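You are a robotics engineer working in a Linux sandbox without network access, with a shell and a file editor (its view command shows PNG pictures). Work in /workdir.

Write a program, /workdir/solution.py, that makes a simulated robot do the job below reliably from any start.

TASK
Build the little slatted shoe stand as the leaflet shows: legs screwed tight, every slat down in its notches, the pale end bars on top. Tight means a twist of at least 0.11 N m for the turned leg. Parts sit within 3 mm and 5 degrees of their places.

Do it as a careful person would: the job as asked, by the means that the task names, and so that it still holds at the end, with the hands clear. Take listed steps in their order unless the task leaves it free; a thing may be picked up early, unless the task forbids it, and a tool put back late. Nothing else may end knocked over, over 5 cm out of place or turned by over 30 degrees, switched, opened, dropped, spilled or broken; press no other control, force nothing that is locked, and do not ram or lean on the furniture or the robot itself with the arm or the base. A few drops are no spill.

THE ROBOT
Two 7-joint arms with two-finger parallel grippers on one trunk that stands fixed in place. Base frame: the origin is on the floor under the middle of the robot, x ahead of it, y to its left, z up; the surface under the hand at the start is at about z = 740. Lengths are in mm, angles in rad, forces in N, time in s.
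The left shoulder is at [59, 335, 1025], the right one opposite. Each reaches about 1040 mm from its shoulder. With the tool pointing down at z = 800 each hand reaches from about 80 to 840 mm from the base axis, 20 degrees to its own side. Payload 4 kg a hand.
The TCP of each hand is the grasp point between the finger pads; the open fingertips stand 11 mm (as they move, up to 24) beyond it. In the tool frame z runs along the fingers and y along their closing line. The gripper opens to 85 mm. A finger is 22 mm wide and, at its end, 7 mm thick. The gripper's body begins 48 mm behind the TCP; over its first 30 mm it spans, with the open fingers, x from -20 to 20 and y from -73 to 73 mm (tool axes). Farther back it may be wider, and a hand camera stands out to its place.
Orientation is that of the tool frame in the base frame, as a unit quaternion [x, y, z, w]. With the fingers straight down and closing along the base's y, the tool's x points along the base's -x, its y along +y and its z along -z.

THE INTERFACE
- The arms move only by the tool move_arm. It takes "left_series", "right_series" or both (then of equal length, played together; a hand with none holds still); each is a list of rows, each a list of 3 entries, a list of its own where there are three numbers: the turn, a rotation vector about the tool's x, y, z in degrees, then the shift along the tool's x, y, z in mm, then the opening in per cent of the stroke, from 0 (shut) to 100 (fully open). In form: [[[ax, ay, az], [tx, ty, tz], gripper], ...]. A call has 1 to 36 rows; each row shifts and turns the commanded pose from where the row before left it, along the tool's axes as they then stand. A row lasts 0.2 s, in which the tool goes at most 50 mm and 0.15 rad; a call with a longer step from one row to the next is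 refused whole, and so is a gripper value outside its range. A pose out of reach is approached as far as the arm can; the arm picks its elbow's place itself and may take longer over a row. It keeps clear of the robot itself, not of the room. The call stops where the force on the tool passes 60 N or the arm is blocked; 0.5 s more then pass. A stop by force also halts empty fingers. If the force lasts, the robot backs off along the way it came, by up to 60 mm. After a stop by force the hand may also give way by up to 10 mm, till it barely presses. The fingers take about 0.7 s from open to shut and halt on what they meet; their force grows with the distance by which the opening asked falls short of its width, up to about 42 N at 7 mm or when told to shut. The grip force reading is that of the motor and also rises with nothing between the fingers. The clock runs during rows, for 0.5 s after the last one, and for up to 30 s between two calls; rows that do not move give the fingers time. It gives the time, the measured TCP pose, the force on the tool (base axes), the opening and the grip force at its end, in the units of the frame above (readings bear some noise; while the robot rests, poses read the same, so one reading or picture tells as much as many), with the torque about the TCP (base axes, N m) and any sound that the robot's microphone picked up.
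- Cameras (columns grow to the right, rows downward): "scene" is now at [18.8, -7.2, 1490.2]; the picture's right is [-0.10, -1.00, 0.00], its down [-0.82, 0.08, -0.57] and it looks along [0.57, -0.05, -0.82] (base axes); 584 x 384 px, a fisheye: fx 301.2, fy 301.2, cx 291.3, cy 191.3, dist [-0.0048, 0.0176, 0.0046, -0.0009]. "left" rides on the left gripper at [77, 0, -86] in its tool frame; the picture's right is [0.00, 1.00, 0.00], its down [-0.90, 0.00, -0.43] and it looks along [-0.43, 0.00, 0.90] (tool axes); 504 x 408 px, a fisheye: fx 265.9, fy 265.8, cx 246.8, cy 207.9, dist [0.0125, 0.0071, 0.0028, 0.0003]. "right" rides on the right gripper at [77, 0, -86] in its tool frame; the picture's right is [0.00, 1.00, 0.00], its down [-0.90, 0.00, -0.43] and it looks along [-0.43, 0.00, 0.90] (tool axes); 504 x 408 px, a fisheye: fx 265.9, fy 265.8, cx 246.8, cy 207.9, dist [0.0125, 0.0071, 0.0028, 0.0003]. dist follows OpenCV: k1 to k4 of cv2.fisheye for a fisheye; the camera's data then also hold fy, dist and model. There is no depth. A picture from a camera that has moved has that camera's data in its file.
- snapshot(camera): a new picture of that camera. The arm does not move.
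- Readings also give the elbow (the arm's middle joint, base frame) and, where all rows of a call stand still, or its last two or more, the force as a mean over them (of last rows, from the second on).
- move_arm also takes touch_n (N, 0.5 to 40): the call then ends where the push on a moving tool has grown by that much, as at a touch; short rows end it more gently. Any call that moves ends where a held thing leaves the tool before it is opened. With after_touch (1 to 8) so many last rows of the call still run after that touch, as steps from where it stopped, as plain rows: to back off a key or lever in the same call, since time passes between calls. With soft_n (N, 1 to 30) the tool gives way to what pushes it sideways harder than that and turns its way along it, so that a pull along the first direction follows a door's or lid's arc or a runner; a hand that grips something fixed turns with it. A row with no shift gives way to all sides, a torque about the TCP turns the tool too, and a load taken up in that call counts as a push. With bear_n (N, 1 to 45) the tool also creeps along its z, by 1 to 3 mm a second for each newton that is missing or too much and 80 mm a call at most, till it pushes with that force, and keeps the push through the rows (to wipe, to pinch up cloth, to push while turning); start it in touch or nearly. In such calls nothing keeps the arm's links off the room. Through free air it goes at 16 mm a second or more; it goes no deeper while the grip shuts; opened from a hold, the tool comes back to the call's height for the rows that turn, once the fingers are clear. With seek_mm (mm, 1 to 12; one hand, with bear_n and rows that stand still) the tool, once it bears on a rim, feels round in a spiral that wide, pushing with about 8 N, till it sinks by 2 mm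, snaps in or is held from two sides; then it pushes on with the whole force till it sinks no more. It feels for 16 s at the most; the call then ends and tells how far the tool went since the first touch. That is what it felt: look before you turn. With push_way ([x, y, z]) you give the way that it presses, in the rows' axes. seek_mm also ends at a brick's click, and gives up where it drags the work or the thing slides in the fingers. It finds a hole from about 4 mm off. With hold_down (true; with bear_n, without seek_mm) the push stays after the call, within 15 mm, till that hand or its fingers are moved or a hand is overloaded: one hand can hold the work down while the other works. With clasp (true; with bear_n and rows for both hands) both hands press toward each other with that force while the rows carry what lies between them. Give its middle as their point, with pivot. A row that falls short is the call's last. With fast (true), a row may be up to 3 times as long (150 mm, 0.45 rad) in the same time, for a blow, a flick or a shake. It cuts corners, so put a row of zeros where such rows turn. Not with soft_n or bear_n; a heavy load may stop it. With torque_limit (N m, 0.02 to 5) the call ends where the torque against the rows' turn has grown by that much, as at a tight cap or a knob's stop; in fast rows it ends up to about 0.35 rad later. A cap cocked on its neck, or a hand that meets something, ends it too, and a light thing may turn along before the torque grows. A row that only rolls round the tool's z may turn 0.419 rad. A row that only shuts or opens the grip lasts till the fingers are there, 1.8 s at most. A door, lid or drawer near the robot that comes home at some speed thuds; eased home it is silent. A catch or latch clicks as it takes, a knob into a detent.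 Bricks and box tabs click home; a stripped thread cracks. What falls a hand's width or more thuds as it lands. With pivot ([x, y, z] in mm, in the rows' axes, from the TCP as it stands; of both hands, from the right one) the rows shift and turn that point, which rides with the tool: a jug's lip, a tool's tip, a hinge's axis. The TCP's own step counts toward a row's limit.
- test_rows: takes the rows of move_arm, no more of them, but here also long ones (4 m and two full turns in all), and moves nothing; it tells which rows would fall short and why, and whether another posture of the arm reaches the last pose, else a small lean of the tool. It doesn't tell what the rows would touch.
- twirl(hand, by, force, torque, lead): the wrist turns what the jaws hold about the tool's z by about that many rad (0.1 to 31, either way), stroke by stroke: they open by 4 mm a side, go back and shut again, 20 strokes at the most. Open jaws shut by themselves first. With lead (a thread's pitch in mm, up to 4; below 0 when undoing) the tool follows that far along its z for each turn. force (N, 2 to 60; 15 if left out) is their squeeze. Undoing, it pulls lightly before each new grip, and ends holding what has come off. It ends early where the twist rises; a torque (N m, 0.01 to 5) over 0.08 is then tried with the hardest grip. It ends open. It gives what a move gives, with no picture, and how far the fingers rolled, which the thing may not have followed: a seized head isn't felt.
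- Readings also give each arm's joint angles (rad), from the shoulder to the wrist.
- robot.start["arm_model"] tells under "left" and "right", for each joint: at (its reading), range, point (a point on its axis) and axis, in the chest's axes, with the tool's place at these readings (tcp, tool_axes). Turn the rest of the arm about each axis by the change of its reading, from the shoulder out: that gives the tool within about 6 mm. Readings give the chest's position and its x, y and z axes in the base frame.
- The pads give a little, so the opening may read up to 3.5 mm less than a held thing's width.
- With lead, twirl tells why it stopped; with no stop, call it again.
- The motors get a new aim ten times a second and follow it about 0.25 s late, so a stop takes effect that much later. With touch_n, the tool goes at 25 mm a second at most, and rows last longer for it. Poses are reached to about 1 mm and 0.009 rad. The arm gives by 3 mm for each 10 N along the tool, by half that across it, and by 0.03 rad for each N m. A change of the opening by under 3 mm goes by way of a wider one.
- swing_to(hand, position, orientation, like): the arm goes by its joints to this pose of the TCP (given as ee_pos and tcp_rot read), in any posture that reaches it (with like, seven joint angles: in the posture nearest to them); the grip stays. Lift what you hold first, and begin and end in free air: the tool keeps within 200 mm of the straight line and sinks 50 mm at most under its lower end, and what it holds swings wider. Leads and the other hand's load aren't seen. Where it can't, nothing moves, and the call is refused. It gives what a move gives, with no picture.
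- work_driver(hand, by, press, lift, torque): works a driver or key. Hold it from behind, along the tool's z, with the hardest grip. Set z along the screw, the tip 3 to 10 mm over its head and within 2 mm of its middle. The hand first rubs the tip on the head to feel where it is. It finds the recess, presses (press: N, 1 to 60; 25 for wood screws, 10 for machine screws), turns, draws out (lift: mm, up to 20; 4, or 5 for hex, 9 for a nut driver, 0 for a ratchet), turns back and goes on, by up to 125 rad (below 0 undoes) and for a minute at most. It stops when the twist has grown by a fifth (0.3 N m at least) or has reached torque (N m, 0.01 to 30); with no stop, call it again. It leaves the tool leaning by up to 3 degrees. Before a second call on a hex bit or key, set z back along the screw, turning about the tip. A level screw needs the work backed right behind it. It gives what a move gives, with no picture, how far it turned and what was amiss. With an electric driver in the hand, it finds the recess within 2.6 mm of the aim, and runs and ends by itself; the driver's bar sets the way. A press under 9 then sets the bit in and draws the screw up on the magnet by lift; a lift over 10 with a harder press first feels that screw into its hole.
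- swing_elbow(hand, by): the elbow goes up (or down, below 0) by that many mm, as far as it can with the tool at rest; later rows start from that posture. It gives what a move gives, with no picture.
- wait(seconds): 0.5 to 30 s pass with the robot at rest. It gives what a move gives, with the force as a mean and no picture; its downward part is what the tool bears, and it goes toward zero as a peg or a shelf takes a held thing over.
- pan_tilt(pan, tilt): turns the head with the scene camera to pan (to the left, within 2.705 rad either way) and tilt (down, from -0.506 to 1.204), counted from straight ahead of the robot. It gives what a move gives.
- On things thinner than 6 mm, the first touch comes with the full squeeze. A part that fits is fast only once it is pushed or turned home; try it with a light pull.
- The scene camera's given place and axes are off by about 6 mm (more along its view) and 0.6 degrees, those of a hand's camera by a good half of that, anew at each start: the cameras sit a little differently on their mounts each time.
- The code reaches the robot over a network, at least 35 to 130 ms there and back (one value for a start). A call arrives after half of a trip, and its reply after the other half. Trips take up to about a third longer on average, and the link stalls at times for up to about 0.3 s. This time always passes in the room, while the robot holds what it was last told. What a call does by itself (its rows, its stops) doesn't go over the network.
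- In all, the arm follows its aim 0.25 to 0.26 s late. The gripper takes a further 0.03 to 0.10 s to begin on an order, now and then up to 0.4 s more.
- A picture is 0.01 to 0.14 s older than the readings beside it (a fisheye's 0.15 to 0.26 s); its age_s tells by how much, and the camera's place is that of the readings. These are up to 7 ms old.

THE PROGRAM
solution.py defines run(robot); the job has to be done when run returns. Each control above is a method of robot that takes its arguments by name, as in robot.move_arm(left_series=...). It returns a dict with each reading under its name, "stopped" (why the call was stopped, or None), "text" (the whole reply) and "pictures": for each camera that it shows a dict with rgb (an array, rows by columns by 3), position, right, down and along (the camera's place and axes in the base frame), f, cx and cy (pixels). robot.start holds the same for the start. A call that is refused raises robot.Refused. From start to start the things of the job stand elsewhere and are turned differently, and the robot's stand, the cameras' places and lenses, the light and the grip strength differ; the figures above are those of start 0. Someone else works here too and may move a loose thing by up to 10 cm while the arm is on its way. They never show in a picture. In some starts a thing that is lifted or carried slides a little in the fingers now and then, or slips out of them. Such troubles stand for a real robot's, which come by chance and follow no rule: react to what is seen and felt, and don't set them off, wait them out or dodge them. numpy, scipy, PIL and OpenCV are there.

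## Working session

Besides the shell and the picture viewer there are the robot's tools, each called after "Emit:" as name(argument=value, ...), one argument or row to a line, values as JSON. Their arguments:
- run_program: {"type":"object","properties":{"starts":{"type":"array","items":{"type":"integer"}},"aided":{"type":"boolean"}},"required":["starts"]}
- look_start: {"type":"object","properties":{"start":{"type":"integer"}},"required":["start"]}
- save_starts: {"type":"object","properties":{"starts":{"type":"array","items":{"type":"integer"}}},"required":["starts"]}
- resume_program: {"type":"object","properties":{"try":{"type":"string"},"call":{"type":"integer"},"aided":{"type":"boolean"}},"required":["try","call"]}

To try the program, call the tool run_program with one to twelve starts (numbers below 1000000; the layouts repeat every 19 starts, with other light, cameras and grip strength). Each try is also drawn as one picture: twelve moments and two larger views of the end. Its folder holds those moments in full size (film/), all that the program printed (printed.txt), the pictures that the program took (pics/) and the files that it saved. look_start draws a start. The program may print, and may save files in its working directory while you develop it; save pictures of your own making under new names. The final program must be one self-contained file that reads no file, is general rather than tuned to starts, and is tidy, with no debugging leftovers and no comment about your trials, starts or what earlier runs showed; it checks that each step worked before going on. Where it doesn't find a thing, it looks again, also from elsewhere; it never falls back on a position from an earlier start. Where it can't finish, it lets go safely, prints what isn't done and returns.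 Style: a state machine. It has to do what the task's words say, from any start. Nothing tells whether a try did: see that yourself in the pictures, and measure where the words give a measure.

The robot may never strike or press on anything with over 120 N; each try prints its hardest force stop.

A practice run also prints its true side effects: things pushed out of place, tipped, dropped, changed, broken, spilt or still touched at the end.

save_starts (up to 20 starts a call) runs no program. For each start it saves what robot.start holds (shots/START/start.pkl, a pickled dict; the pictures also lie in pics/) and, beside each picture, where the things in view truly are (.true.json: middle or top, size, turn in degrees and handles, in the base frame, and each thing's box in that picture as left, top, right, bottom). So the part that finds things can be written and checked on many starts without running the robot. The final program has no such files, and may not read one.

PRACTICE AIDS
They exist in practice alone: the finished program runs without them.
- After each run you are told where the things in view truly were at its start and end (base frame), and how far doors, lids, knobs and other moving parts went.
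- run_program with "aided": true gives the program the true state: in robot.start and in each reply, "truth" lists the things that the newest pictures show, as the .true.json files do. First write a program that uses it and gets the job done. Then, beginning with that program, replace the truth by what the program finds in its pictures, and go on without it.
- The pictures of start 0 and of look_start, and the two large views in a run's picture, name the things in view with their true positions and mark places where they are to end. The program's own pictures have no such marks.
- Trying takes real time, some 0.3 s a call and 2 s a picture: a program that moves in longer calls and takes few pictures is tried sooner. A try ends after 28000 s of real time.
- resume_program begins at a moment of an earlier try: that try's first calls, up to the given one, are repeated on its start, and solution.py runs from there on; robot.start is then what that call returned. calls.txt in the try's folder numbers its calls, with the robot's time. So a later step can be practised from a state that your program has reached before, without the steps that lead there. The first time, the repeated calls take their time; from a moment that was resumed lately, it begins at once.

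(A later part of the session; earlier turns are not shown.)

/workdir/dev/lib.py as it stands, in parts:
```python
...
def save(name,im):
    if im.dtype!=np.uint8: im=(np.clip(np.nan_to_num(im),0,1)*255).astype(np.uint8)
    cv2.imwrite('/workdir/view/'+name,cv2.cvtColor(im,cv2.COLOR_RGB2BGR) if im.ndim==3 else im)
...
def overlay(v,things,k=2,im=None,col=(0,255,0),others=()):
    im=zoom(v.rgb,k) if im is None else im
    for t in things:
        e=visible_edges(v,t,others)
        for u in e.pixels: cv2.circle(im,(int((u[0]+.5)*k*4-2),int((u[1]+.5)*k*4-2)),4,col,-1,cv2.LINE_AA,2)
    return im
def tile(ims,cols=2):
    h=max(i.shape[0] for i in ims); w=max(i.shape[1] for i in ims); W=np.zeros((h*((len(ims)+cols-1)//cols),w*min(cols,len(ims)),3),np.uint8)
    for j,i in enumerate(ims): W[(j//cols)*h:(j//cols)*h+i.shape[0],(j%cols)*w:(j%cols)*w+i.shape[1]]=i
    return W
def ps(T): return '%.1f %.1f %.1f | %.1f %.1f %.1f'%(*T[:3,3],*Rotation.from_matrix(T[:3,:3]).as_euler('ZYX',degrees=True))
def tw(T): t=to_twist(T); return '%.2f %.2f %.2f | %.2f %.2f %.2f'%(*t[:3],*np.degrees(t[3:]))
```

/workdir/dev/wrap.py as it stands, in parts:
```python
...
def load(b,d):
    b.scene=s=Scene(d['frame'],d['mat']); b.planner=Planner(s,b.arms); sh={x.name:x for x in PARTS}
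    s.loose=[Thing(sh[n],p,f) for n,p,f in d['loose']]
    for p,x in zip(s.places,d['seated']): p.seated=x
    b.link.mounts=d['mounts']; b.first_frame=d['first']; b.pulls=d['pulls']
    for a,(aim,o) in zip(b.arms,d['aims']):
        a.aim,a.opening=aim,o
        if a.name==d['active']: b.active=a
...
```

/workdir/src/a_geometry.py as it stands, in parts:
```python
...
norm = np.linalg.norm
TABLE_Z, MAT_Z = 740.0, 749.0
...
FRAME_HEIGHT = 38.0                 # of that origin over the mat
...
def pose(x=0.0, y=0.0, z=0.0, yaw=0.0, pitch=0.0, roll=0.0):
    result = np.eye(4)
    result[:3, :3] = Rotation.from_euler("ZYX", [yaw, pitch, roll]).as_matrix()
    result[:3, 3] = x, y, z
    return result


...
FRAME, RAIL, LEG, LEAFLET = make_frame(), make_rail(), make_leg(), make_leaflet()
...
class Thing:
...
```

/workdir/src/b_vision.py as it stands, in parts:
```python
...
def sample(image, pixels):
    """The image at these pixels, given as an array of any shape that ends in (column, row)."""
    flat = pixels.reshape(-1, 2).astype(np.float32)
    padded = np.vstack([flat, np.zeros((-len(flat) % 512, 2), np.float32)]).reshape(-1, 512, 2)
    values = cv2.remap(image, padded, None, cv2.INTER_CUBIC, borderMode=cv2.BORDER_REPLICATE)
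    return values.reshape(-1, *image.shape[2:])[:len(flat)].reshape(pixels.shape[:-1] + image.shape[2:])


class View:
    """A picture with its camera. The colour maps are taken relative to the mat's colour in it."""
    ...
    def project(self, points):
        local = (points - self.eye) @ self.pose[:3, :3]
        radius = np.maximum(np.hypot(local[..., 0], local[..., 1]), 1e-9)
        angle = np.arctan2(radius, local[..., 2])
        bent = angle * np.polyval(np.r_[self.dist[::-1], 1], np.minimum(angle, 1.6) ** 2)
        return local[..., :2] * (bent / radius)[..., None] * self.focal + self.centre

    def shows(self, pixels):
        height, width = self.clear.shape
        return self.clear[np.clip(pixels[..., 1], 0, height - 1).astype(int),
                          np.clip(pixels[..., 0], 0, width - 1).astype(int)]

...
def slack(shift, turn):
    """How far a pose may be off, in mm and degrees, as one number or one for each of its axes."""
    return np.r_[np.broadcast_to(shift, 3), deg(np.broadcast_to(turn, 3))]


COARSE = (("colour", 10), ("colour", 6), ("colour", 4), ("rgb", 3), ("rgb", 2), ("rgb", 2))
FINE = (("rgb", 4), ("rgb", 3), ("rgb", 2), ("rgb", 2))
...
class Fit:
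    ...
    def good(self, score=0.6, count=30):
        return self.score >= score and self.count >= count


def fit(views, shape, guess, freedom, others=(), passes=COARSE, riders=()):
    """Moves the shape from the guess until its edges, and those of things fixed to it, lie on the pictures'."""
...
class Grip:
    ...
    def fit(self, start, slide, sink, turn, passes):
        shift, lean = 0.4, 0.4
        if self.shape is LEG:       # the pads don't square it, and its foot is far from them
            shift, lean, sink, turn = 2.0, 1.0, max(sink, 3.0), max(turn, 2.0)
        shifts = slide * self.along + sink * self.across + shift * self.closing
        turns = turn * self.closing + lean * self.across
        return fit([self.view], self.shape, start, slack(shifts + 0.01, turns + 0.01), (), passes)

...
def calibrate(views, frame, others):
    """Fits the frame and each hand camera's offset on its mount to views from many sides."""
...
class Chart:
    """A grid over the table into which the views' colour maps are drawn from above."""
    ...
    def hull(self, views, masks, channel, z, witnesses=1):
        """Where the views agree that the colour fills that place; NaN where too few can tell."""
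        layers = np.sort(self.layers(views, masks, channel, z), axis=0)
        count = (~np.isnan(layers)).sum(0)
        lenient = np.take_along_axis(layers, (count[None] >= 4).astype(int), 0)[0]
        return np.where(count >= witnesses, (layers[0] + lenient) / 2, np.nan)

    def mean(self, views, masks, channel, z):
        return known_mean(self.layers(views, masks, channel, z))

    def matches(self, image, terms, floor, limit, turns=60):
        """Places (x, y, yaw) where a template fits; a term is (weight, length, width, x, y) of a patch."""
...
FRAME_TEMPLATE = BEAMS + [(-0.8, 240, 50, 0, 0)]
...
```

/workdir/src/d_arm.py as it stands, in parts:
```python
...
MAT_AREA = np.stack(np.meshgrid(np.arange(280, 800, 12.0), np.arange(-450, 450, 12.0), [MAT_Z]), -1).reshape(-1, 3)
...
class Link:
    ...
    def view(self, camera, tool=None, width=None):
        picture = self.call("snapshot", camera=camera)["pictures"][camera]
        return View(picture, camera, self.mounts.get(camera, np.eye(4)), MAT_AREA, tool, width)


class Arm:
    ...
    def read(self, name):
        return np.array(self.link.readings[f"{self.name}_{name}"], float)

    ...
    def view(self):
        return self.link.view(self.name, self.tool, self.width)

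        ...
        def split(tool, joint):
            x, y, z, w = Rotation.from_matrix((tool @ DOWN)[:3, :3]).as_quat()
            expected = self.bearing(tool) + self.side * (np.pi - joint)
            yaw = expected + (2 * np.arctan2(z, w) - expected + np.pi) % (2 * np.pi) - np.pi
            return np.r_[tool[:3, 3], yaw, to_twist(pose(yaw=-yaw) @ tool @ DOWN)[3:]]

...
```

```bash
cd /workdir/dev; export OMP_NUM_THREADS=1; cat > t33.py <<'E'
from lib import *
import itertools as it
def first_views(run,n=50):
    run=glob.glob(f'/workdir/runs/{run}*')[0]; f=open(run+'/log.pkl','rb'); last={}; out=[]
    for k in range(n):
        name,kw,r=pickle.load(f); last.update(r)
        if name=='snapshot':
            c=kw['camera']; T=w=None
            if c!='scene':
                T=np.eye(4); T[:3,:3]=Rotation.from_quat(last[c+'_tcp_rot']).as_matrix(); T[:3,3]=last[c+'_ee_pos']; w=last[c+'_width']
            out.append(View(r['pictures'][c],c,np.eye(4),MAT_AREA,T,w))
    return out
def spot(view):
    chart = Chart((250, -500), (950, 500), 3.0)
    image = chart.hull([view], [view.clear], "red", MAT_Z + FRAME_HEIGHT)
    for x, y, yaw in chart.matches(image, FRAME_TEMPLATE, 0.5, 3):
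        guess = pose(x, y, MAT_Z + FRAME_HEIGHT, yaw)
        found = fit([view], FRAME, guess, slack((20, 20, 0.01), (0.01, 0.01, 5)), passes=COARSE[1:4])
        if found.good(0.35): return found.pose
if __name__=='__main__':
  for run in sys.argv[1:]:
    vs=first_views(run); frame=spot(vs[0]); views=vs[1:]
    near=[v for v in views if norm(v.eye[:2]-frame[:2,3])<330]
    frame,mounts=calibrate(near,frame,())
    print(run,ps(frame),{c:tw(m) for c,m in mounts.items()})
    ch=[fit([v], FRAME, frame, slack(0.1, 0.01), passes=FINE[-1:]) for v in near]
    print('  ',' '.join('%s%.2f'%(v.camera[0],c.score) for v,c in zip(near,ch)),flush=True)
    if len(sys.argv)==2:
        save('m.png',tile([overlay(v,[Thing(FRAME,frame)],1) for v in near[::2]],3))
E
timeout 300 python t33.py 018_start22
```

```text
018_start22 566.0 -16.4 787.0 | 90.1 0.0 -0.0 {'left': '-0.23 4.68 -0.18 | -0.02 -0.11 0.39', 'right': '1.25 -0.99 -3.05 | -0.75 -0.15 -0.20'}
   r0.86 r0.79 r0.79 r0.71 r0.76 r0.80 r0.78 r0.73 r0.87 l0.16 l0.05 l0.06 l0.11 l0.19 l0.05 l0.12 l0.05 l0.07
```

View /workdir/view/m.png

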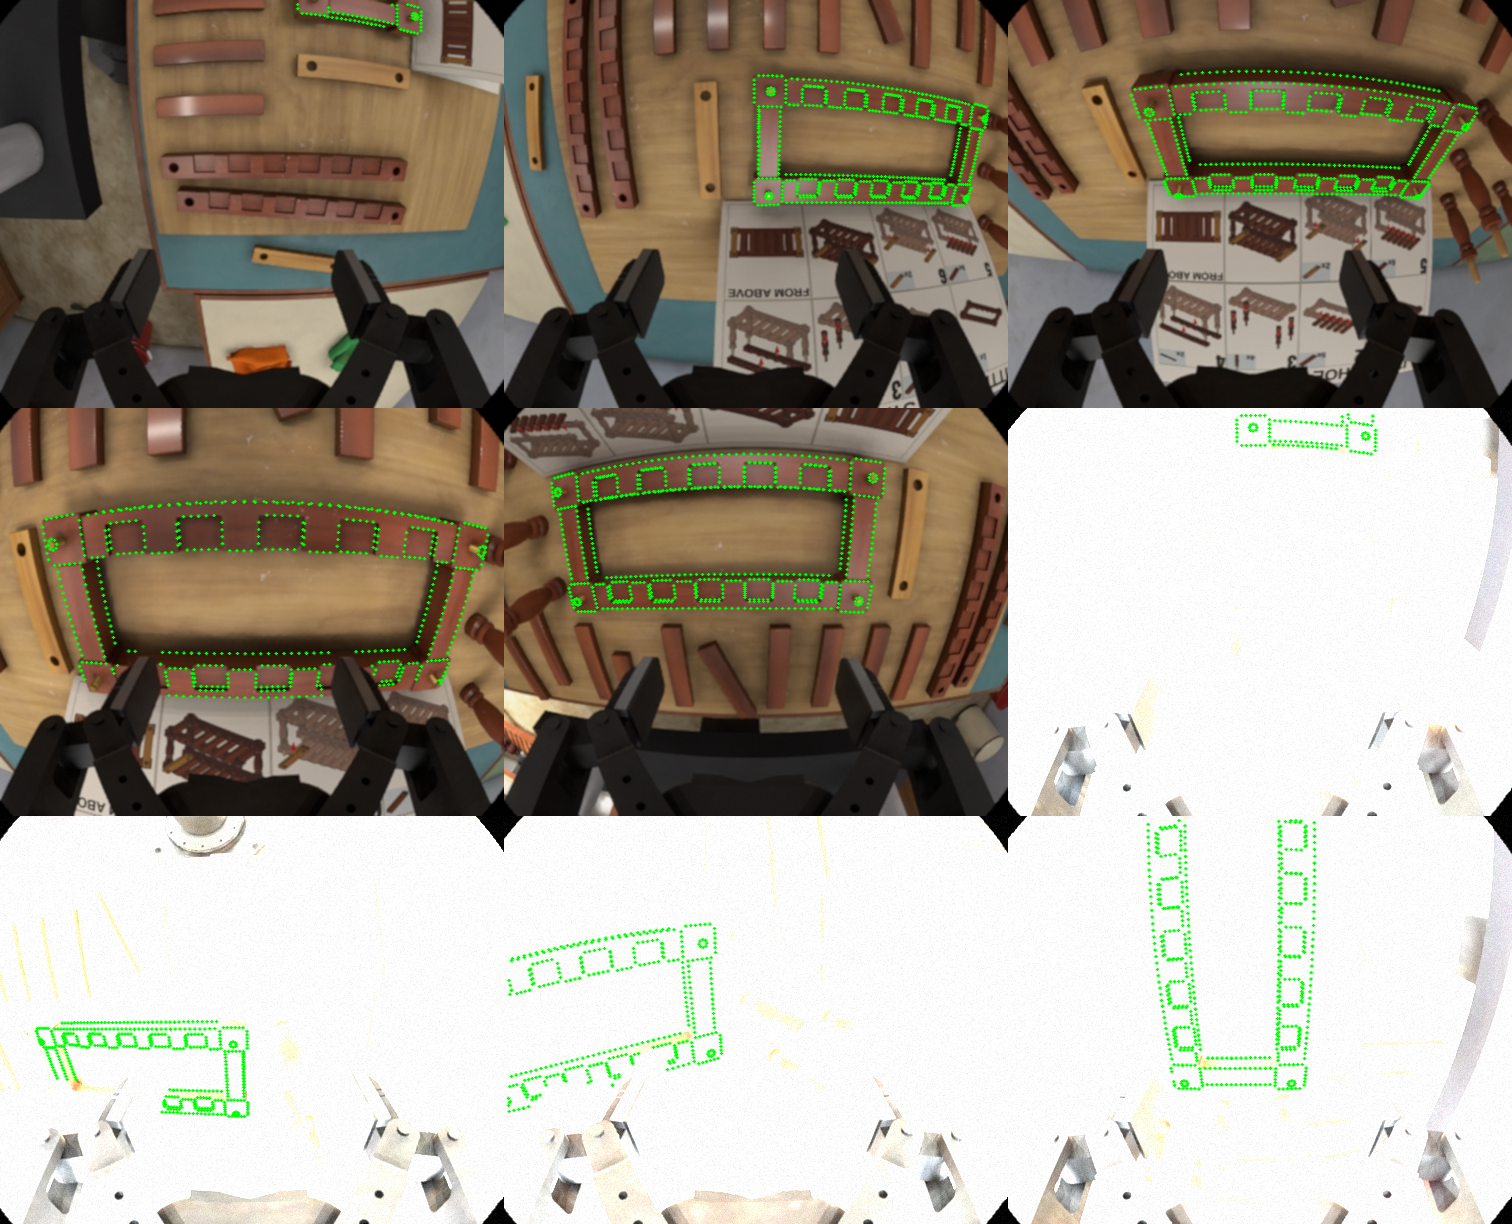

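```bash
cd /workdir/dev; export OMP_NUM_THREADS=1; python - <<'E'
from lib import *
fs=sorted(glob.glob('/workdir/runs/018_start22/pics/*_left.png'))
print(len(fs)); print([int(cv2.imread(f).mean()) for f in fs][:200])
print(open('/workdir/runs/018_start22/pics/000_left.json').read()[:1500])
rd=lambda f:cv2.imread(f)[...,::-1].copy()
save('m.png',tile([rd(fs[0]),rd('/workdir/runs/018_start22/pics/000_right.png'),rd('/workdir/runs/018_start22/pics/000_scene.png'),rd(fs[1]),rd(fs[5]),rd(fs[-1])],3))
r=pickle.load(open('/workdir/runs/018_start22/log.pkl','rb'))[2]
print(r['text'][:1200])
E
```

```text
188
[244, 247, 248, 246, 247, 247, 246, 244, 247, 246, 246, 247, 247, 248, 248, 248, 248, 246, 245, 242, 243, 247, 247, 248, 248, 246, 247, 246, 245, 244, 246, 245, 247, 246, 248, 248, 247, 247, 246, 244, 243, 247, 246, 245, 248, 247, 248, 247, 248, 247, 245, 244, 245, 245, 246, 246, 248, 247, 247, 248, 247, 245, 246, 245, 243, 245, 247, 248, 247, 246, 248, 247, 246, 246, 246, 245, 244, 246, 248, 248, 247, 248, 248, 246, 245, 245, 244, 245, 247, 248, 248, 247, 248, 246, 246, 244, 246, 245, 246, 247, 247, 247, 247, 247, 245, 245, 243, 245, 245, 244, 246, 246, 247, 247, 248, 245, 246, 244, 246, 246, 246, 247, 248, 247, 247, 248, 247, 245, 246, 246, 243, 247, 246, 248, 248, 247, 248, 247, 245, 243, 244, 246, 245, 248, 248, 248, 247, 247, 246, 244, 243, 246, 245, 246, 248, 248, 248, 248, 248, 248, 246, 244, 246, 245, 245, 246, 247, 249, 248, 248, 247, 245, 242, 244, 245, 244, 245, 247, 247, 247, 248, 246, 247, 242, 245, 243, 245, 247]
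{"position": [460.5, 315.0, 1113.4], "right": [0.0001, 1.0, 0.0007], "down": [0.9031, -0.0004, 0.4295], "along": [0.4295, 0.0005, -0.9031], "f": 265.9, "cx": 246.8, "cy": 207.9, "fy": 265.8, "dist": [0.0125, 0.0071, 0.0028, 0.0003], "model": "fisheye", "age_s": 0.205}
time: 0.0
left_ee_pos: [537.1, 315.0, 1027.8]
left_tcp_rot: [0.0, 1.0, 0.0, 0.0]
left_ft_force: [0.9, 0.3, 0.1]
left_torque: [-0.02, 0.03, 0.0]
left_width: 85.1
left_gripper_force: 0.0
left_joint angles: [-0.62, 0.752, -1.319, 1.356, 0.723, 1.56, 2.519]
left_elbow: [283.2, 504.8, 1337.1]
right_ee_pos: [500.4, -212.4, 1060.4]
right_tcp_rot: [0.0, 1.0, 0.0, 0.0]
right_ft_force: [-0.1, 0.5, -0.9]
right_torque: [-0.02, -0.02, 0.01]
right_width: 85.3
right_gripper_force: 0.0
right_joint angles: [-0.321, 0.517, -0.981, 1.354, 0.426, 1.489, 2.512]
right_elbow: [248.6, -401.2, 1393.3]
chest position: [-0.0, -0.1, 1024.7]
chest axes: [[1.0, 0.0, 0.0], [0.0, 1.0, 0.0], [0.0, 0.0, 1.0]]
head pan, tilt: [0.227, 0.932]
```

View /workdir/view/m.png

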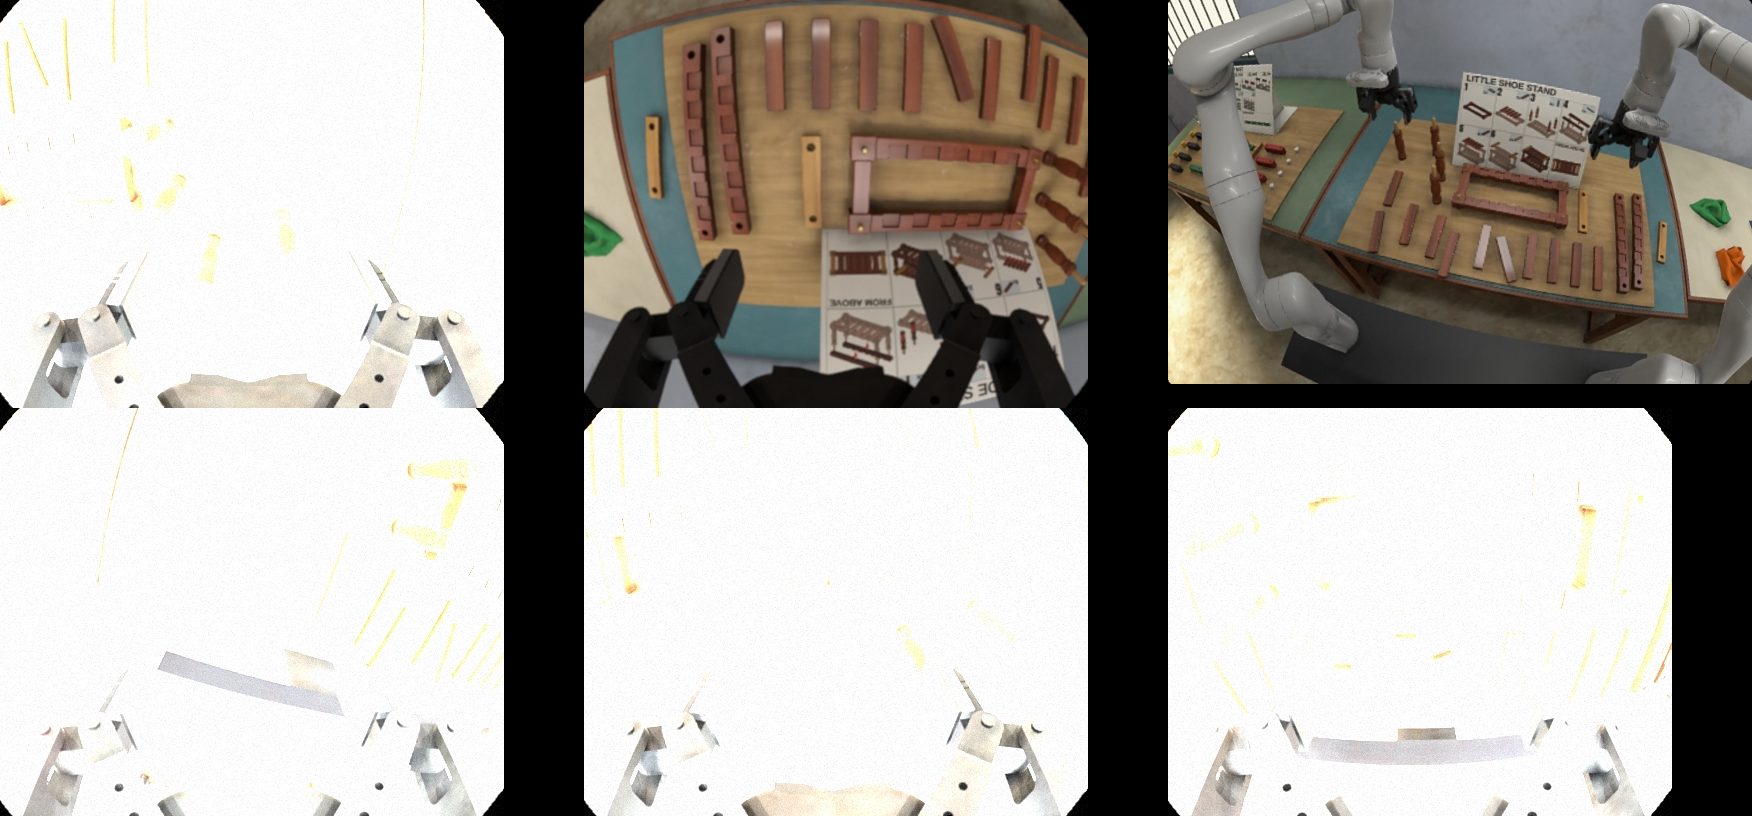

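Emit:
save_starts(
  starts=[19,20,21,22,23,24,26,29,31,32,34,35,36,37,38,39,40,41,60,79],
)

```text
shots/19: start.pkl, pics/000_scene.true.json, pics/000_right.true.json, pics/000_left.true.json
shots/20: start.pkl, pics/000_scene.true.json, pics/000_right.true.json, pics/000_left.true.json
shots/21: start.pkl, pics/000_scene.true.json, pics/000_right.true.json, pics/000_left.true.json
shots/22: start.pkl, pics/000_scene.true.json, pics/000_right.true.json, pics/000_left.true.json
shots/23: start.pkl, pics/000_scene.true.json, pics/000_right.true.json, pics/000_left.true.json
shots/24: start.pkl, pics/000_scene.true.json, pics/000_right.true.json, pics/000_left.true.json
shots/26: start.pkl, pics/000_scene.true.json, pics/000_right.true.json, pics/000_left.true.json
shots/29: start.pkl, pics/000_scene.true.json, pics/000_right.true.json, pics/000_left.true.json
shots/31: start.pkl, pics/000_scene.true.json, pics/000_right.true.json, pics/000_left.true.json
shots/32: start.pkl, pics/000_scene.true.json, pics/000_right.true.json, pics/000_left.true.json
shots/34: start.pkl, pics/000_scene.true.json, pics/000_right.true.json, pics/000_left.true.json
shots/35: start.pkl, pics/000_scene.true.json, pics/000_right.true.json, pics/000_left.true.json
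shots/36: start.pkl, pics/000_scene.true.json, pics/000_right.true.json, pics/000_left.true.json
shots/37: start.pkl, pics/000_scene.true.json, pics/000_right.true.json, pics/000_left.true.json
shots/38: start.pkl, pics/000_scene.true.json, pics/000_right.true.json, pics/000_left.true.json
shots/39: start.pkl, pics/000_scene.true.json, pics/000_right.true.json, pics/000_left.true.json
shots/40: start.pkl, pics/000_scene.true.json, pics/000_right.true.json, pics/000_left.true.json
shots/41: start.pkl, pics/000_scene.true.json, pics/000_right.true.json, pics/000_left.true.json
shots/60: start.pkl, pics/000_scene.true.json, pics/000_right.true.json, pics/000_left.true.json
shots/79: start.pkl, pics/000_scene.true.json, pics/000_right.true.json, pics/000_left.true.json
```

```bash
cd /workdir/dev; cat > t34.py <<'E'
import glob,cv2,sys,numpy as np
lo=int(sys.argv[1]) if len(sys.argv)>1 else 0
out=[]
for d in sorted(glob.glob('/workdir/shots/*'),key=lambda d:int(d.split('/')[-1])):
    n=int(d.split('/')[-1])
    if n<lo: continue
    ims=[cv2.imread(f'{d}/pics/000_{c}.png') for c in ('scene','left','right')]
    out.append('%d(%d): '%(n,n%19)+' '.join('%3d/%.2f'%(i.mean(),(i.max(-1)>250).mean()) for i in ims))
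for i in range(0,len(out),3): print(' | '.join(out[i:i+3]))
E
python t34.py
```

```text
0(0): 107/0.01  95/0.00 118/0.01 | 1(1):  98/0.00  94/0.00  99/0.00 | 2(2): 118/0.00  61/0.00 108/0.00
3(3): 112/0.00 117/0.00 126/0.04 | 4(4): 104/0.00 107/0.00  97/0.00 | 5(5): 121/0.00 129/0.01 132/0.10
6(6): 124/0.00  91/0.00 103/0.01 | 7(7):  96/0.00 114/0.02 105/0.00 | 8(8):  93/0.00  88/0.00  89/0.00
9(9): 105/0.00  93/0.00  90/0.00 | 10(10): 106/0.00  91/0.00  91/0.00 | 11(11): 103/0.00 107/0.00 101/0.00
12(12): 111/0.00 104/0.00 107/0.00 | 13(13):  96/0.00 102/0.00 114/0.00 | 14(14):  89/0.00  83/0.00  89/0.00
15(15):  87/0.00  84/0.00 110/0.00 | 16(16):  84/0.00  86/0.00  93/0.00 | 17(17): 105/0.00 112/0.00 113/0.00
18(18):  97/0.00  94/0.00  85/0.00 | 19(0): 115/0.01  98/0.00 107/0.00 | 20(1): 114/0.00 114/0.00 127/0.01
21(2):  79/0.00  96/0.00  96/0.00 | 22(3): 102/0.00 244/0.74  93/0.00 | 23(4): 106/0.01  92/0.00 119/0.00
24(5): 134/0.05 116/0.00 142/0.17 | 26(7): 113/0.00 119/0.00 130/0.03 | 29(10): 102/0.01  85/0.00  94/0.00
31(12):  90/0.00  91/0.00 104/0.00 | 32(13):  93/0.00  87/0.00 104/0.00 | 34(15): 109/0.01  86/0.00 110/0.00
35(16):  85/0.00  86/0.00  86/0.00 | 36(17): 113/0.00 113/0.02 113/0.03 | 37(18):  89/0.00 104/0.00 107/0.00
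38(0):  81/0.00  72/0.00 102/0.00 | 39(1): 107/0.00  80/0.00 131/0.10 | 40(2): 109/0.00  87/0.00  95/0.00
41(3): 107/0.00  91/0.00 109/0.00 | 60(3):  89/0.00  93/0.00  95/0.00 | 79(3): 117/0.00 113/0.02 137/0.13
```

Emit:
save_starts(
  starts=[100,101,102,103,104,105,106,107,108,109,110,111,112,113,114,115,116,117,118,119],
)

```text
shots/100: start.pkl, pics/000_scene.true.json, pics/000_right.true.json, pics/000_left.true.json
shots/101: start.pkl, pics/000_scene.true.json, pics/000_right.true.json, pics/000_left.true.json
shots/102: start.pkl, pics/000_scene.true.json, pics/000_right.true.json, pics/000_left.true.json
shots/103: start.pkl, pics/000_scene.true.json, pics/000_right.true.json, pics/000_left.true.json
shots/104: start.pkl, pics/000_scene.true.json, pics/000_right.true.json, pics/000_left.true.json
shots/105: start.pkl, pics/000_scene.true.json, pics/000_right.true.json, pics/000_left.true.json
shots/106: start.pkl, pics/000_scene.true.json, pics/000_right.true.json, pics/000_left.true.json
shots/107: start.pkl, pics/000_scene.true.json, pics/000_right.true.json, pics/000_left.true.json
shots/108: start.pkl, pics/000_scene.true.json, pics/000_right.true.json, pics/000_left.true.json
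shots/109: start.pkl, pics/000_scene.true.json, pics/000_right.true.json, pics/000_left.true.json
shots/110: start.pkl, pics/000_scene.true.json, pics/000_right.true.json, pics/000_left.true.json
shots/111: start.pkl, pics/000_scene.true.json, pics/000_right.true.json, pics/000_left.true.json
shots/112: start.pkl, pics/000_scene.true.json, pics/000_right.true.json, pics/000_left.true.json
shots/113: start.pkl, pics/000_scene.true.json, pics/000_right.true.json, pics/000_left.true.json
shots/114: start.pkl, pics/000_scene.true.json, pics/000_right.true.json, pics/000_left.true.json
shots/115: start.pkl, pics/000_scene.true.json, pics/000_right.true.json, pics/000_left.true.json
shots/116: start.pkl, pics/000_scene.true.json, pics/000_right.true.json, pics/000_left.true.json
shots/117: start.pkl, pics/000_scene.true.json, pics/000_right.true.json, pics/000_left.true.json
shots/118: start.pkl, pics/000_scene.true.json, pics/000_right.true.json, pics/000_left.true.json
shots/119: start.pkl, pics/000_scene.true.json, pics/000_right.true.json, pics/000_left.true.json
```

Emit:
save_starts(
  starts=[120,121,122,123,124,125,126,127,128,129,130,131,132,133,134,135,136,137,138,139],
)

```text
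shots/120: start.pkl, pics/000_scene.true.json, pics/000_right.true.json, pics/000_left.true.json
shots/121: start.pkl, pics/000_scene.true.json, pics/000_right.true.json, pics/000_left.true.json
shots/122: start.pkl, pics/000_scene.true.json, pics/000_right.true.json, pics/000_left.true.json
shots/123: start.pkl, pics/000_scene.true.json, pics/000_right.true.json, pics/000_left.true.json
shots/124: start.pkl, pics/000_scene.true.json, pics/000_right.true.json, pics/000_left.true.json
shots/125: start.pkl, pics/000_scene.true.json, pics/000_right.true.json, pics/000_left.true.json
shots/126: start.pkl, pics/000_scene.true.json, pics/000_right.true.json, pics/000_left.true.json
shots/127: start.pkl, pics/000_scene.true.json, pics/000_right.true.json, pics/000_left.true.json
shots/128: start.pkl, pics/000_scene.true.json, pics/000_right.true.json, pics/000_left.true.json
shots/129: start.pkl, pics/000_scene.true.json, pics/000_right.true.json, pics/000_left.true.json
shots/130: start.pkl, pics/000_scene.true.json, pics/000_right.true.json, pics/000_left.true.json
shots/131: start.pkl, pics/000_scene.true.json, pics/000_right.true.json, pics/000_left.true.json
shots/132: start.pkl, pics/000_scene.true.json, pics/000_right.true.json, pics/000_left.true.json
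shots/133: start.pkl, pics/000_scene.true.json, pics/000_right.true.json, pics/000_left.true.json
shots/134: start.pkl, pics/000_scene.true.json, pics/000_right.true.json, pics/000_left.true.json
shots/135: start.pkl, pics/000_scene.true.json, pics/000_right.true.json, pics/000_left.true.json
shots/136: start.pkl, pics/000_scene.true.json, pics/000_right.true.json, pics/000_left.true.json
shots/137: start.pkl, pics/000_scene.true.json, pics/000_right.true.json, pics/000_left.true.json
shots/138: start.pkl, pics/000_scene.true.json, pics/000_right.true.json, pics/000_left.true.json
shots/139: start.pkl, pics/000_scene.true.json, pics/000_right.true.json, pics/000_left.true.json
```

Emit:
save_starts(
  starts=[140,141,142,143,144,145,146,147,148,149,150,151,152,153,154,155,156,157,158,159],
)

```text
shots/140: start.pkl, pics/000_scene.true.json, pics/000_right.true.json, pics/000_left.true.json
shots/141: start.pkl, pics/000_scene.true.json, pics/000_right.true.json, pics/000_left.true.json
shots/142: start.pkl, pics/000_scene.true.json, pics/000_right.true.json, pics/000_left.true.json
shots/143: start.pkl, pics/000_scene.true.json, pics/000_right.true.json, pics/000_left.true.json
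shots/144: start.pkl, pics/000_scene.true.json, pics/000_right.true.json, pics/000_left.true.json
shots/145: start.pkl, pics/000_scene.true.json, pics/000_right.true.json, pics/000_left.true.json
shots/146: start.pkl, pics/000_scene.true.json, pics/000_right.true.json, pics/000_left.true.json
shots/147: start.pkl, pics/000_scene.true.json, pics/000_right.true.json, pics/000_left.true.json
shots/148: start.pkl, pics/000_scene.true.json, pics/000_right.true.json, pics/000_left.true.json
shots/149: start.pkl, pics/000_scene.true.json, pics/000_right.true.json, pics/000_left.true.json
shots/150: start.pkl, pics/000_scene.true.json, pics/000_right.true.json, pics/000_left.true.json
shots/151: start.pkl, pics/000_scene.true.json, pics/000_right.true.json, pics/000_left.true.json
shots/152: start.pkl, pics/000_scene.true.json, pics/000_right.true.json, pics/000_left.true.json
shots/153: start.pkl, pics/000_scene.true.json, pics/000_right.true.json, pics/000_left.true.json
shots/154: start.pkl, pics/000_scene.true.json, pics/000_right.true.json, pics/000_left.true.json
shots/155: start.pkl, pics/000_scene.true.json, pics/000_right.true.json, pics/000_left.true.json
shots/156: start.pkl, pics/000_scene.true.json, pics/000_right.true.json, pics/000_left.true.json
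shots/157: start.pkl, pics/000_scene.true.json, pics/000_right.true.json, pics/000_left.true.json
shots/158: start.pkl, pics/000_scene.true.json, pics/000_right.true.json, pics/000_left.true.json
shots/159: start.pkl, pics/000_scene.true.json, pics/000_right.true.json, pics/000_left.true.json
```

Emit:
save_starts(
  starts=[160,161,162,163,164,165,166,167,168,169,170,171,172,173,174,175,176,177,178,179],
)

```text
shots/160: start.pkl, pics/000_scene.true.json, pics/000_right.true.json, pics/000_left.true.json
shots/161: start.pkl, pics/000_scene.true.json, pics/000_right.true.json, pics/000_left.true.json
shots/162: start.pkl, pics/000_scene.true.json, pics/000_right.true.json, pics/000_left.true.json
shots/163: start.pkl, pics/000_scene.true.json, pics/000_right.true.json, pics/000_left.true.json
shots/164: start.pkl, pics/000_scene.true.json, pics/000_right.true.json, pics/000_left.true.json
shots/165: start.pkl, pics/000_scene.true.json, pics/000_right.true.json, pics/000_left.true.json
shots/166: start.pkl, pics/000_scene.true.json, pics/000_right.true.json, pics/000_left.true.json
shots/167: start.pkl, pics/000_scene.true.json, pics/000_right.true.json, pics/000_left.true.json
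shots/168: start.pkl, pics/000_scene.true.json, pics/000_right.true.json, pics/000_left.true.json
shots/169: start.pkl, pics/000_scene.true.json, pics/000_right.true.json, pics/000_left.true.json
shots/170: start.pkl, pics/000_scene.true.json, pics/000_right.true.json, pics/000_left.true.json
shots/171: start.pkl, pics/000_scene.true.json, pics/000_right.true.json, pics/000_left.true.json
shots/172: start.pkl, pics/000_scene.true.json, pics/000_right.true.json, pics/000_left.true.json
shots/173: start.pkl, pics/000_scene.true.json, pics/000_right.true.json, pics/000_left.true.json
shots/174: start.pkl, pics/000_scene.true.json, pics/000_right.true.json, pics/000_left.true.json
shots/175: start.pkl, pics/000_scene.true.json, pics/000_right.true.json, pics/000_left.true.json
shots/176: start.pkl, pics/000_scene.true.json, pics/000_right.true.json, pics/000_left.true.json
shots/177: start.pkl, pics/000_scene.true.json, pics/000_right.true.json, pics/000_left.true.json
shots/178: start.pkl, pics/000_scene.true.json, pics/000_right.true.json, pics/000_left.true.json
shots/179: start.pkl, pics/000_scene.true.json, pics/000_right.true.json, pics/000_left.true.json
```

```bash
cd /workdir/dev; python t34.py 100
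```

```text
100(5): 112/0.01 106/0.00 100/0.00 | 101(6): 104/0.03  90/0.00 100/0.02 | 102(7): 118/0.02 102/0.00  92/0.00
103(8): 109/0.01  84/0.00 113/0.01 | 104(9):  92/0.00 110/0.01 109/0.00 | 105(10): 100/0.00  79/0.00  89/0.00
106(11):  82/0.00  76/0.00  87/0.00 | 107(12):  97/0.00  96/0.00  98/0.00 | 108(13):  81/0.00 100/0.01  88/0.00
109(14):  94/0.00 108/0.00  98/0.00 | 110(15): 102/0.00  89/0.00  88/0.00 | 111(16):  97/0.00  78/0.00 121/0.05
112(17):  95/0.01  95/0.00 101/0.00 | 113(18): 100/0.00 100/0.00  98/0.00 | 114(0): 121/0.00 107/0.00 107/0.00
115(1): 108/0.00  84/0.00  80/0.00 | 116(2): 113/0.00 106/0.01 105/0.00 | 117(3):  89/0.00  81/0.00 100/0.00
118(4): 108/0.00 114/0.01  97/0.00 | 119(5): 130/0.01 103/0.00 135/0.13 | 120(6):  80/0.00  82/0.01  77/0.00
121(7): 119/0.00  90/0.00 100/0.00 | 122(8): 111/0.01  94/0.01 109/0.00 | 123(9):  92/0.00 107/0.00  89/0.00
124(10):  88/0.00  89/0.00  85/0.00 | 125(11): 110/0.00 113/0.00 110/0.00 | 126(12): 100/0.04  94/0.01 104/0.00
127(13): 117/0.00 104/0.00 107/0.00 | 128(14): 113/0.00 115/0.00 125/0.00 | 129(15): 111/0.01 133/0.07 110/0.01
130(16): 151/0.09 102/0.00 180/0.48 | 131(17): 107/0.00 107/0.01 109/0.00 | 132(18):  94/0.00  83/0.00 104/0.00
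133(0):  99/0.00  94/0.00  99/0.00 | 134(1): 124/0.00 123/0.00 107/0.00 | 135(2):  73/0.00  82/0.00  98/0.00
136(3): 106/0.00 109/0.00 115/0.00 | 137(4): 106/0.00 113/0.00 100/0.00 | 138(5):  91/0.00  97/0.00  90/0.00
139(6):  99/0.00  95/0.00  89/0.00 | 140(7): 112/0.00 136/0.12 101/0.00 | 141(8): 104/0.00 107/0.01  93/0.00
142(9): 106/0.00  89/0.00 108/0.00 | 143(10): 113/0.00  98/0.00 107/0.00 | 144(11):  90/0.00  96/0.00 104/0.00
145(12):  92/0.00  96/0.00 110/0.01 | 146(13): 105/0.00 103/0.00 107/0.00 | 147(14): 103/0.00 101/0.00 105/0.00
148(15): 108/0.00 116/0.00 129/0.04 | 149(16):  81/0.01  77/0.00  92/0.00 | 150(17): 103/0.00  87/0.01  91/0.00
151(18): 107/0.00  88/0.00 110/0.00 | 152(0): 109/0.01 108/0.01 103/0.00 | 153(1):  97/0.00  90/0.00  98/0.00
154(2): 106/0.00  96/0.00 117/0.02 | 155(3):  93/0.00 108/0.01 114/0.00 | 156(4):  86/0.00  87/0.00 102/0.00
157(5):  94/0.00  95/0.00  90/0.00 | 158(6): 107/0.00 108/0.02 105/0.01 | 159(7): 123/0.00 124/0.00 119/0.00
160(8):  84/0.00  84/0.01  89/0.00 | 161(9):  94/0.00  92/0.00  87/0.00 | 162(10): 112/0.01  85/0.00 109/0.00
163(11):  87/0.01 107/0.00  90/0.00 | 164(12): 107/0.00  98/0.00 105/0.02 | 165(13):  96/0.00 101/0.00 111/0.00
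166(14): 107/0.00 103/0.00 115/0.00 | 167(15): 117/0.00 102/0.00 115/0.00 | 168(16): 101/0.00  98/0.00 103/0.01
169(17):  92/0.00  83/0.00  80/0.00 | 170(18):  91/0.00  89/0.00  88/0.00 | 171(0):  96/0.00  79/0.00 103/0.00
172(1): 100/0.00  93/0.00 101/0.00 | 173(2):  91/0.00 112/0.00 108/0.00 | 174(3): 100/0.00  81/0.00  91/0.00
175(4): 100/0.00 103/0.00 112/0.00 | 176(5): 113/0.00  94/0.00 100/0.00 | 177(6): 109/0.02 115/0.01 112/0.04
178(7): 117/0.00 114/0.00 121/0.00 | 179(8): 105/0.00 105/0.00 110/0.00
```

```bash
cd /workdir/dev; export OMP_NUM_THREADS=1; python - <<'E'
from lib import *
ims=[]
for n,c in ((130,'right'),(130,'scene'),(24,'right')):
    r=pickle.load(open(f'/workdir/shots/{n}/start.pkl','rb')); T=w=None
    if c!='scene':
        T=np.eye(4); T[:3,:3]=Rotation.from_quat(r[c+'_tcp_rot']).as_matrix(); T[:3,3]=r[c+'_ee_pos']; w=r[c+'_width']
    v=View(r['pictures'][c],c,np.eye(4),MAT_AREA,T,w)
    ims.append((v.rgb,(np.dstack([v.maps['red'],v.maps['pale'],v.maps['table']])*255).astype(np.uint8)))
save('m.png',tile([a for a,b in ims]+[b for a,b in ims],3))
E
```

```text
(no output)
```

View /workdir/view/m.png

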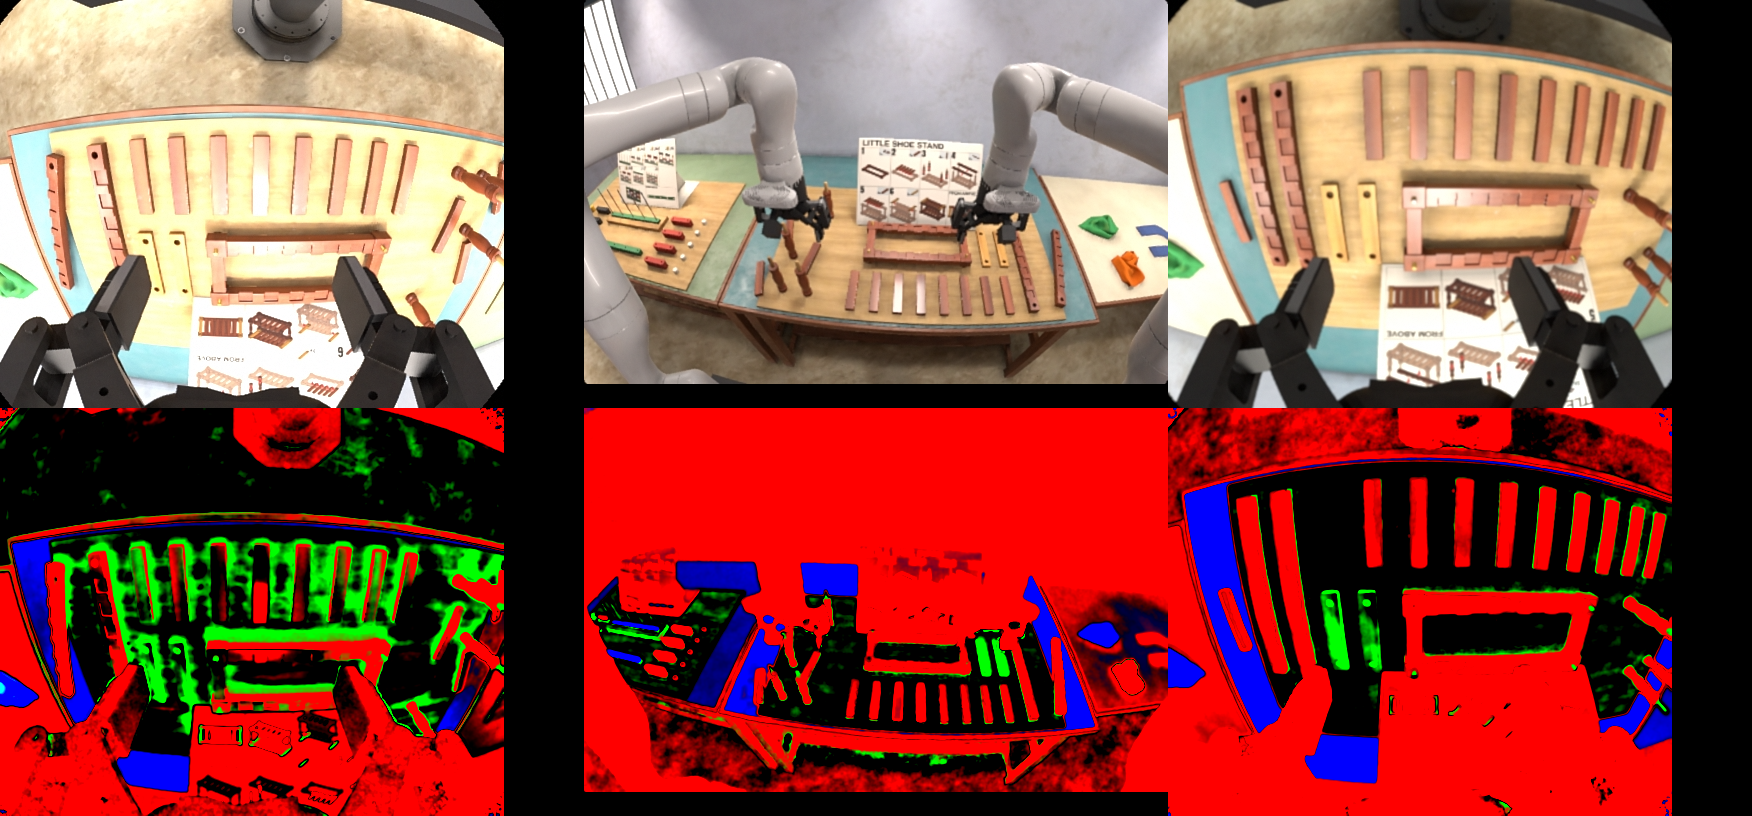

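```bash
cd /workdir/dev; export OMP_NUM_THREADS=1; cat > t35.py <<'E'
from lib import *
def start_view(n,c):
    r=pickle.load(open(f'/workdir/shots/{n}/start.pkl','rb')); T=w=None
    if c!='scene':
        T=np.eye(4); T[:3,:3]=Rotation.from_quat(r[c+'_tcp_rot']).as_matrix(); T[:3,3]=r[c+'_ee_pos']; w=r[c+'_width']
    return View(r['pictures'][c],c,np.eye(4),MAT_AREA,T,w)
if __name__=='__main__':
    a=[x.split(':') for x in sys.argv[1:]]; vs=[start_view(int(n),c) for n,c in a]
    save('m.png',tile([v.rgb[:330] for v in vs]+[(np.dstack([v.maps['red'],v.maps['pale'],v.maps['table']])*255).astype(np.uint8)[:330] for v in vs],len(vs)))
E
python - <<'E'
from t35 import *
for n,c in ((130,'right'),(24,'right'),(79,'right'),(140,'left'),(0,'right')):
    v=start_view(n,c); rgb=cv2.GaussianBlur(v.rgb.astype(np.float32),(0,0),1.0)
    px=v.project(MAT_AREA); px=px[v.shows(px)]; s=sample(rgb,px); y=np.log((s[:,1]+4)/(s[:,2]+4)); r=np.log((s[:,0]+4)/(s[:,1]+4))
    m=s[(y>0.2)&(r<y)]
    print(n,len(s),len(m),' | '.join('%d:%s'%(len(q),np.median(q,0).round().astype(int)) for g in range(110,260,15) for q in [m[(m[:,1]>=g)&(m[:,1]<g+15)]] if len(q)>3))
v=start_view(130,'right')
print(v.rgb[255,130:200:3].T); print(v.rgb[170,130:320:6].T)
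E
```

```text
130 2875 1671 25:[160 120  80] | 35:[172 130  89] | 30:[182 146 110] | 77:[191 163 128] | 127:[209 178 140] | 157:[223 192 152] | 169:[239 207 163] | 115:[251 223 166] | 151:[254 238 169] | 723:[255 254 191]
24 2786 1765 72:[153 119  80] | 72:[164 132  91] | 64:[189 147 101] | 138:[203 163 111] | 249:[219 178 121] | 406:[236 193 131] | 413:[251 206 142] | 169:[255 220 151] | 21:[255 235 162]
79 2986 1720 72:[160 119  80] | 81:[176 131  86] | 107:[195 148  99] | 221:[211 164 109] | 383:[226 178 119] | 459:[244 192 129] | 230:[255 205 138] | 30:[255 217 148]
140 2113 1222 38:[158 116  78] | 50:[175 134  91] | 87:[193 149 103] | 134:[212 164 112] | 206:[226 177 121] | 228:[244 193 133] | 207:[254 207 142] | 58:[255 222 151] | 56:[254 238 164] | 14:[255 246 172]
0 2881 1700 73:[146 119  85] | 166:[163 134  97] | 396:[178 149 106] | 575:[192 162 115] | 243:[209 177 124] | 21:[219 187 133]
[[130 148 171 143 183 255 255 255 255 222 255 254 255 255 253 254 255 255 255 236 255 255 255 254]
 [108 124 148 116 156 255 255 255 254 177 255 255 254 254 254 254 254 255 255 197 255 255 255 254]
 [ 89 100 119  84 105 181 181 185 183 114 181 188 195 190 176 185 192 193 209 124 183 185 191 196]]
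[[255 254 253 156 255 255 255 253 255 255 255 255 255 255 254 254 240 254 254 255 255 255 255 233 255 255 255 255 254 255 250 254]
 [254 199 208 102 254 255 255 179 197 192 238 255 255 242 223 213 184 242 255 255 241 255 251 190 246 255 252 231 202 206 212 236]
 [202 156 157  59 183 200 203 154 161 151 168 196 189 177 186 188 147 179 197 197 173 227 222 154 173 203 187 174 182 178 160 168]]
```

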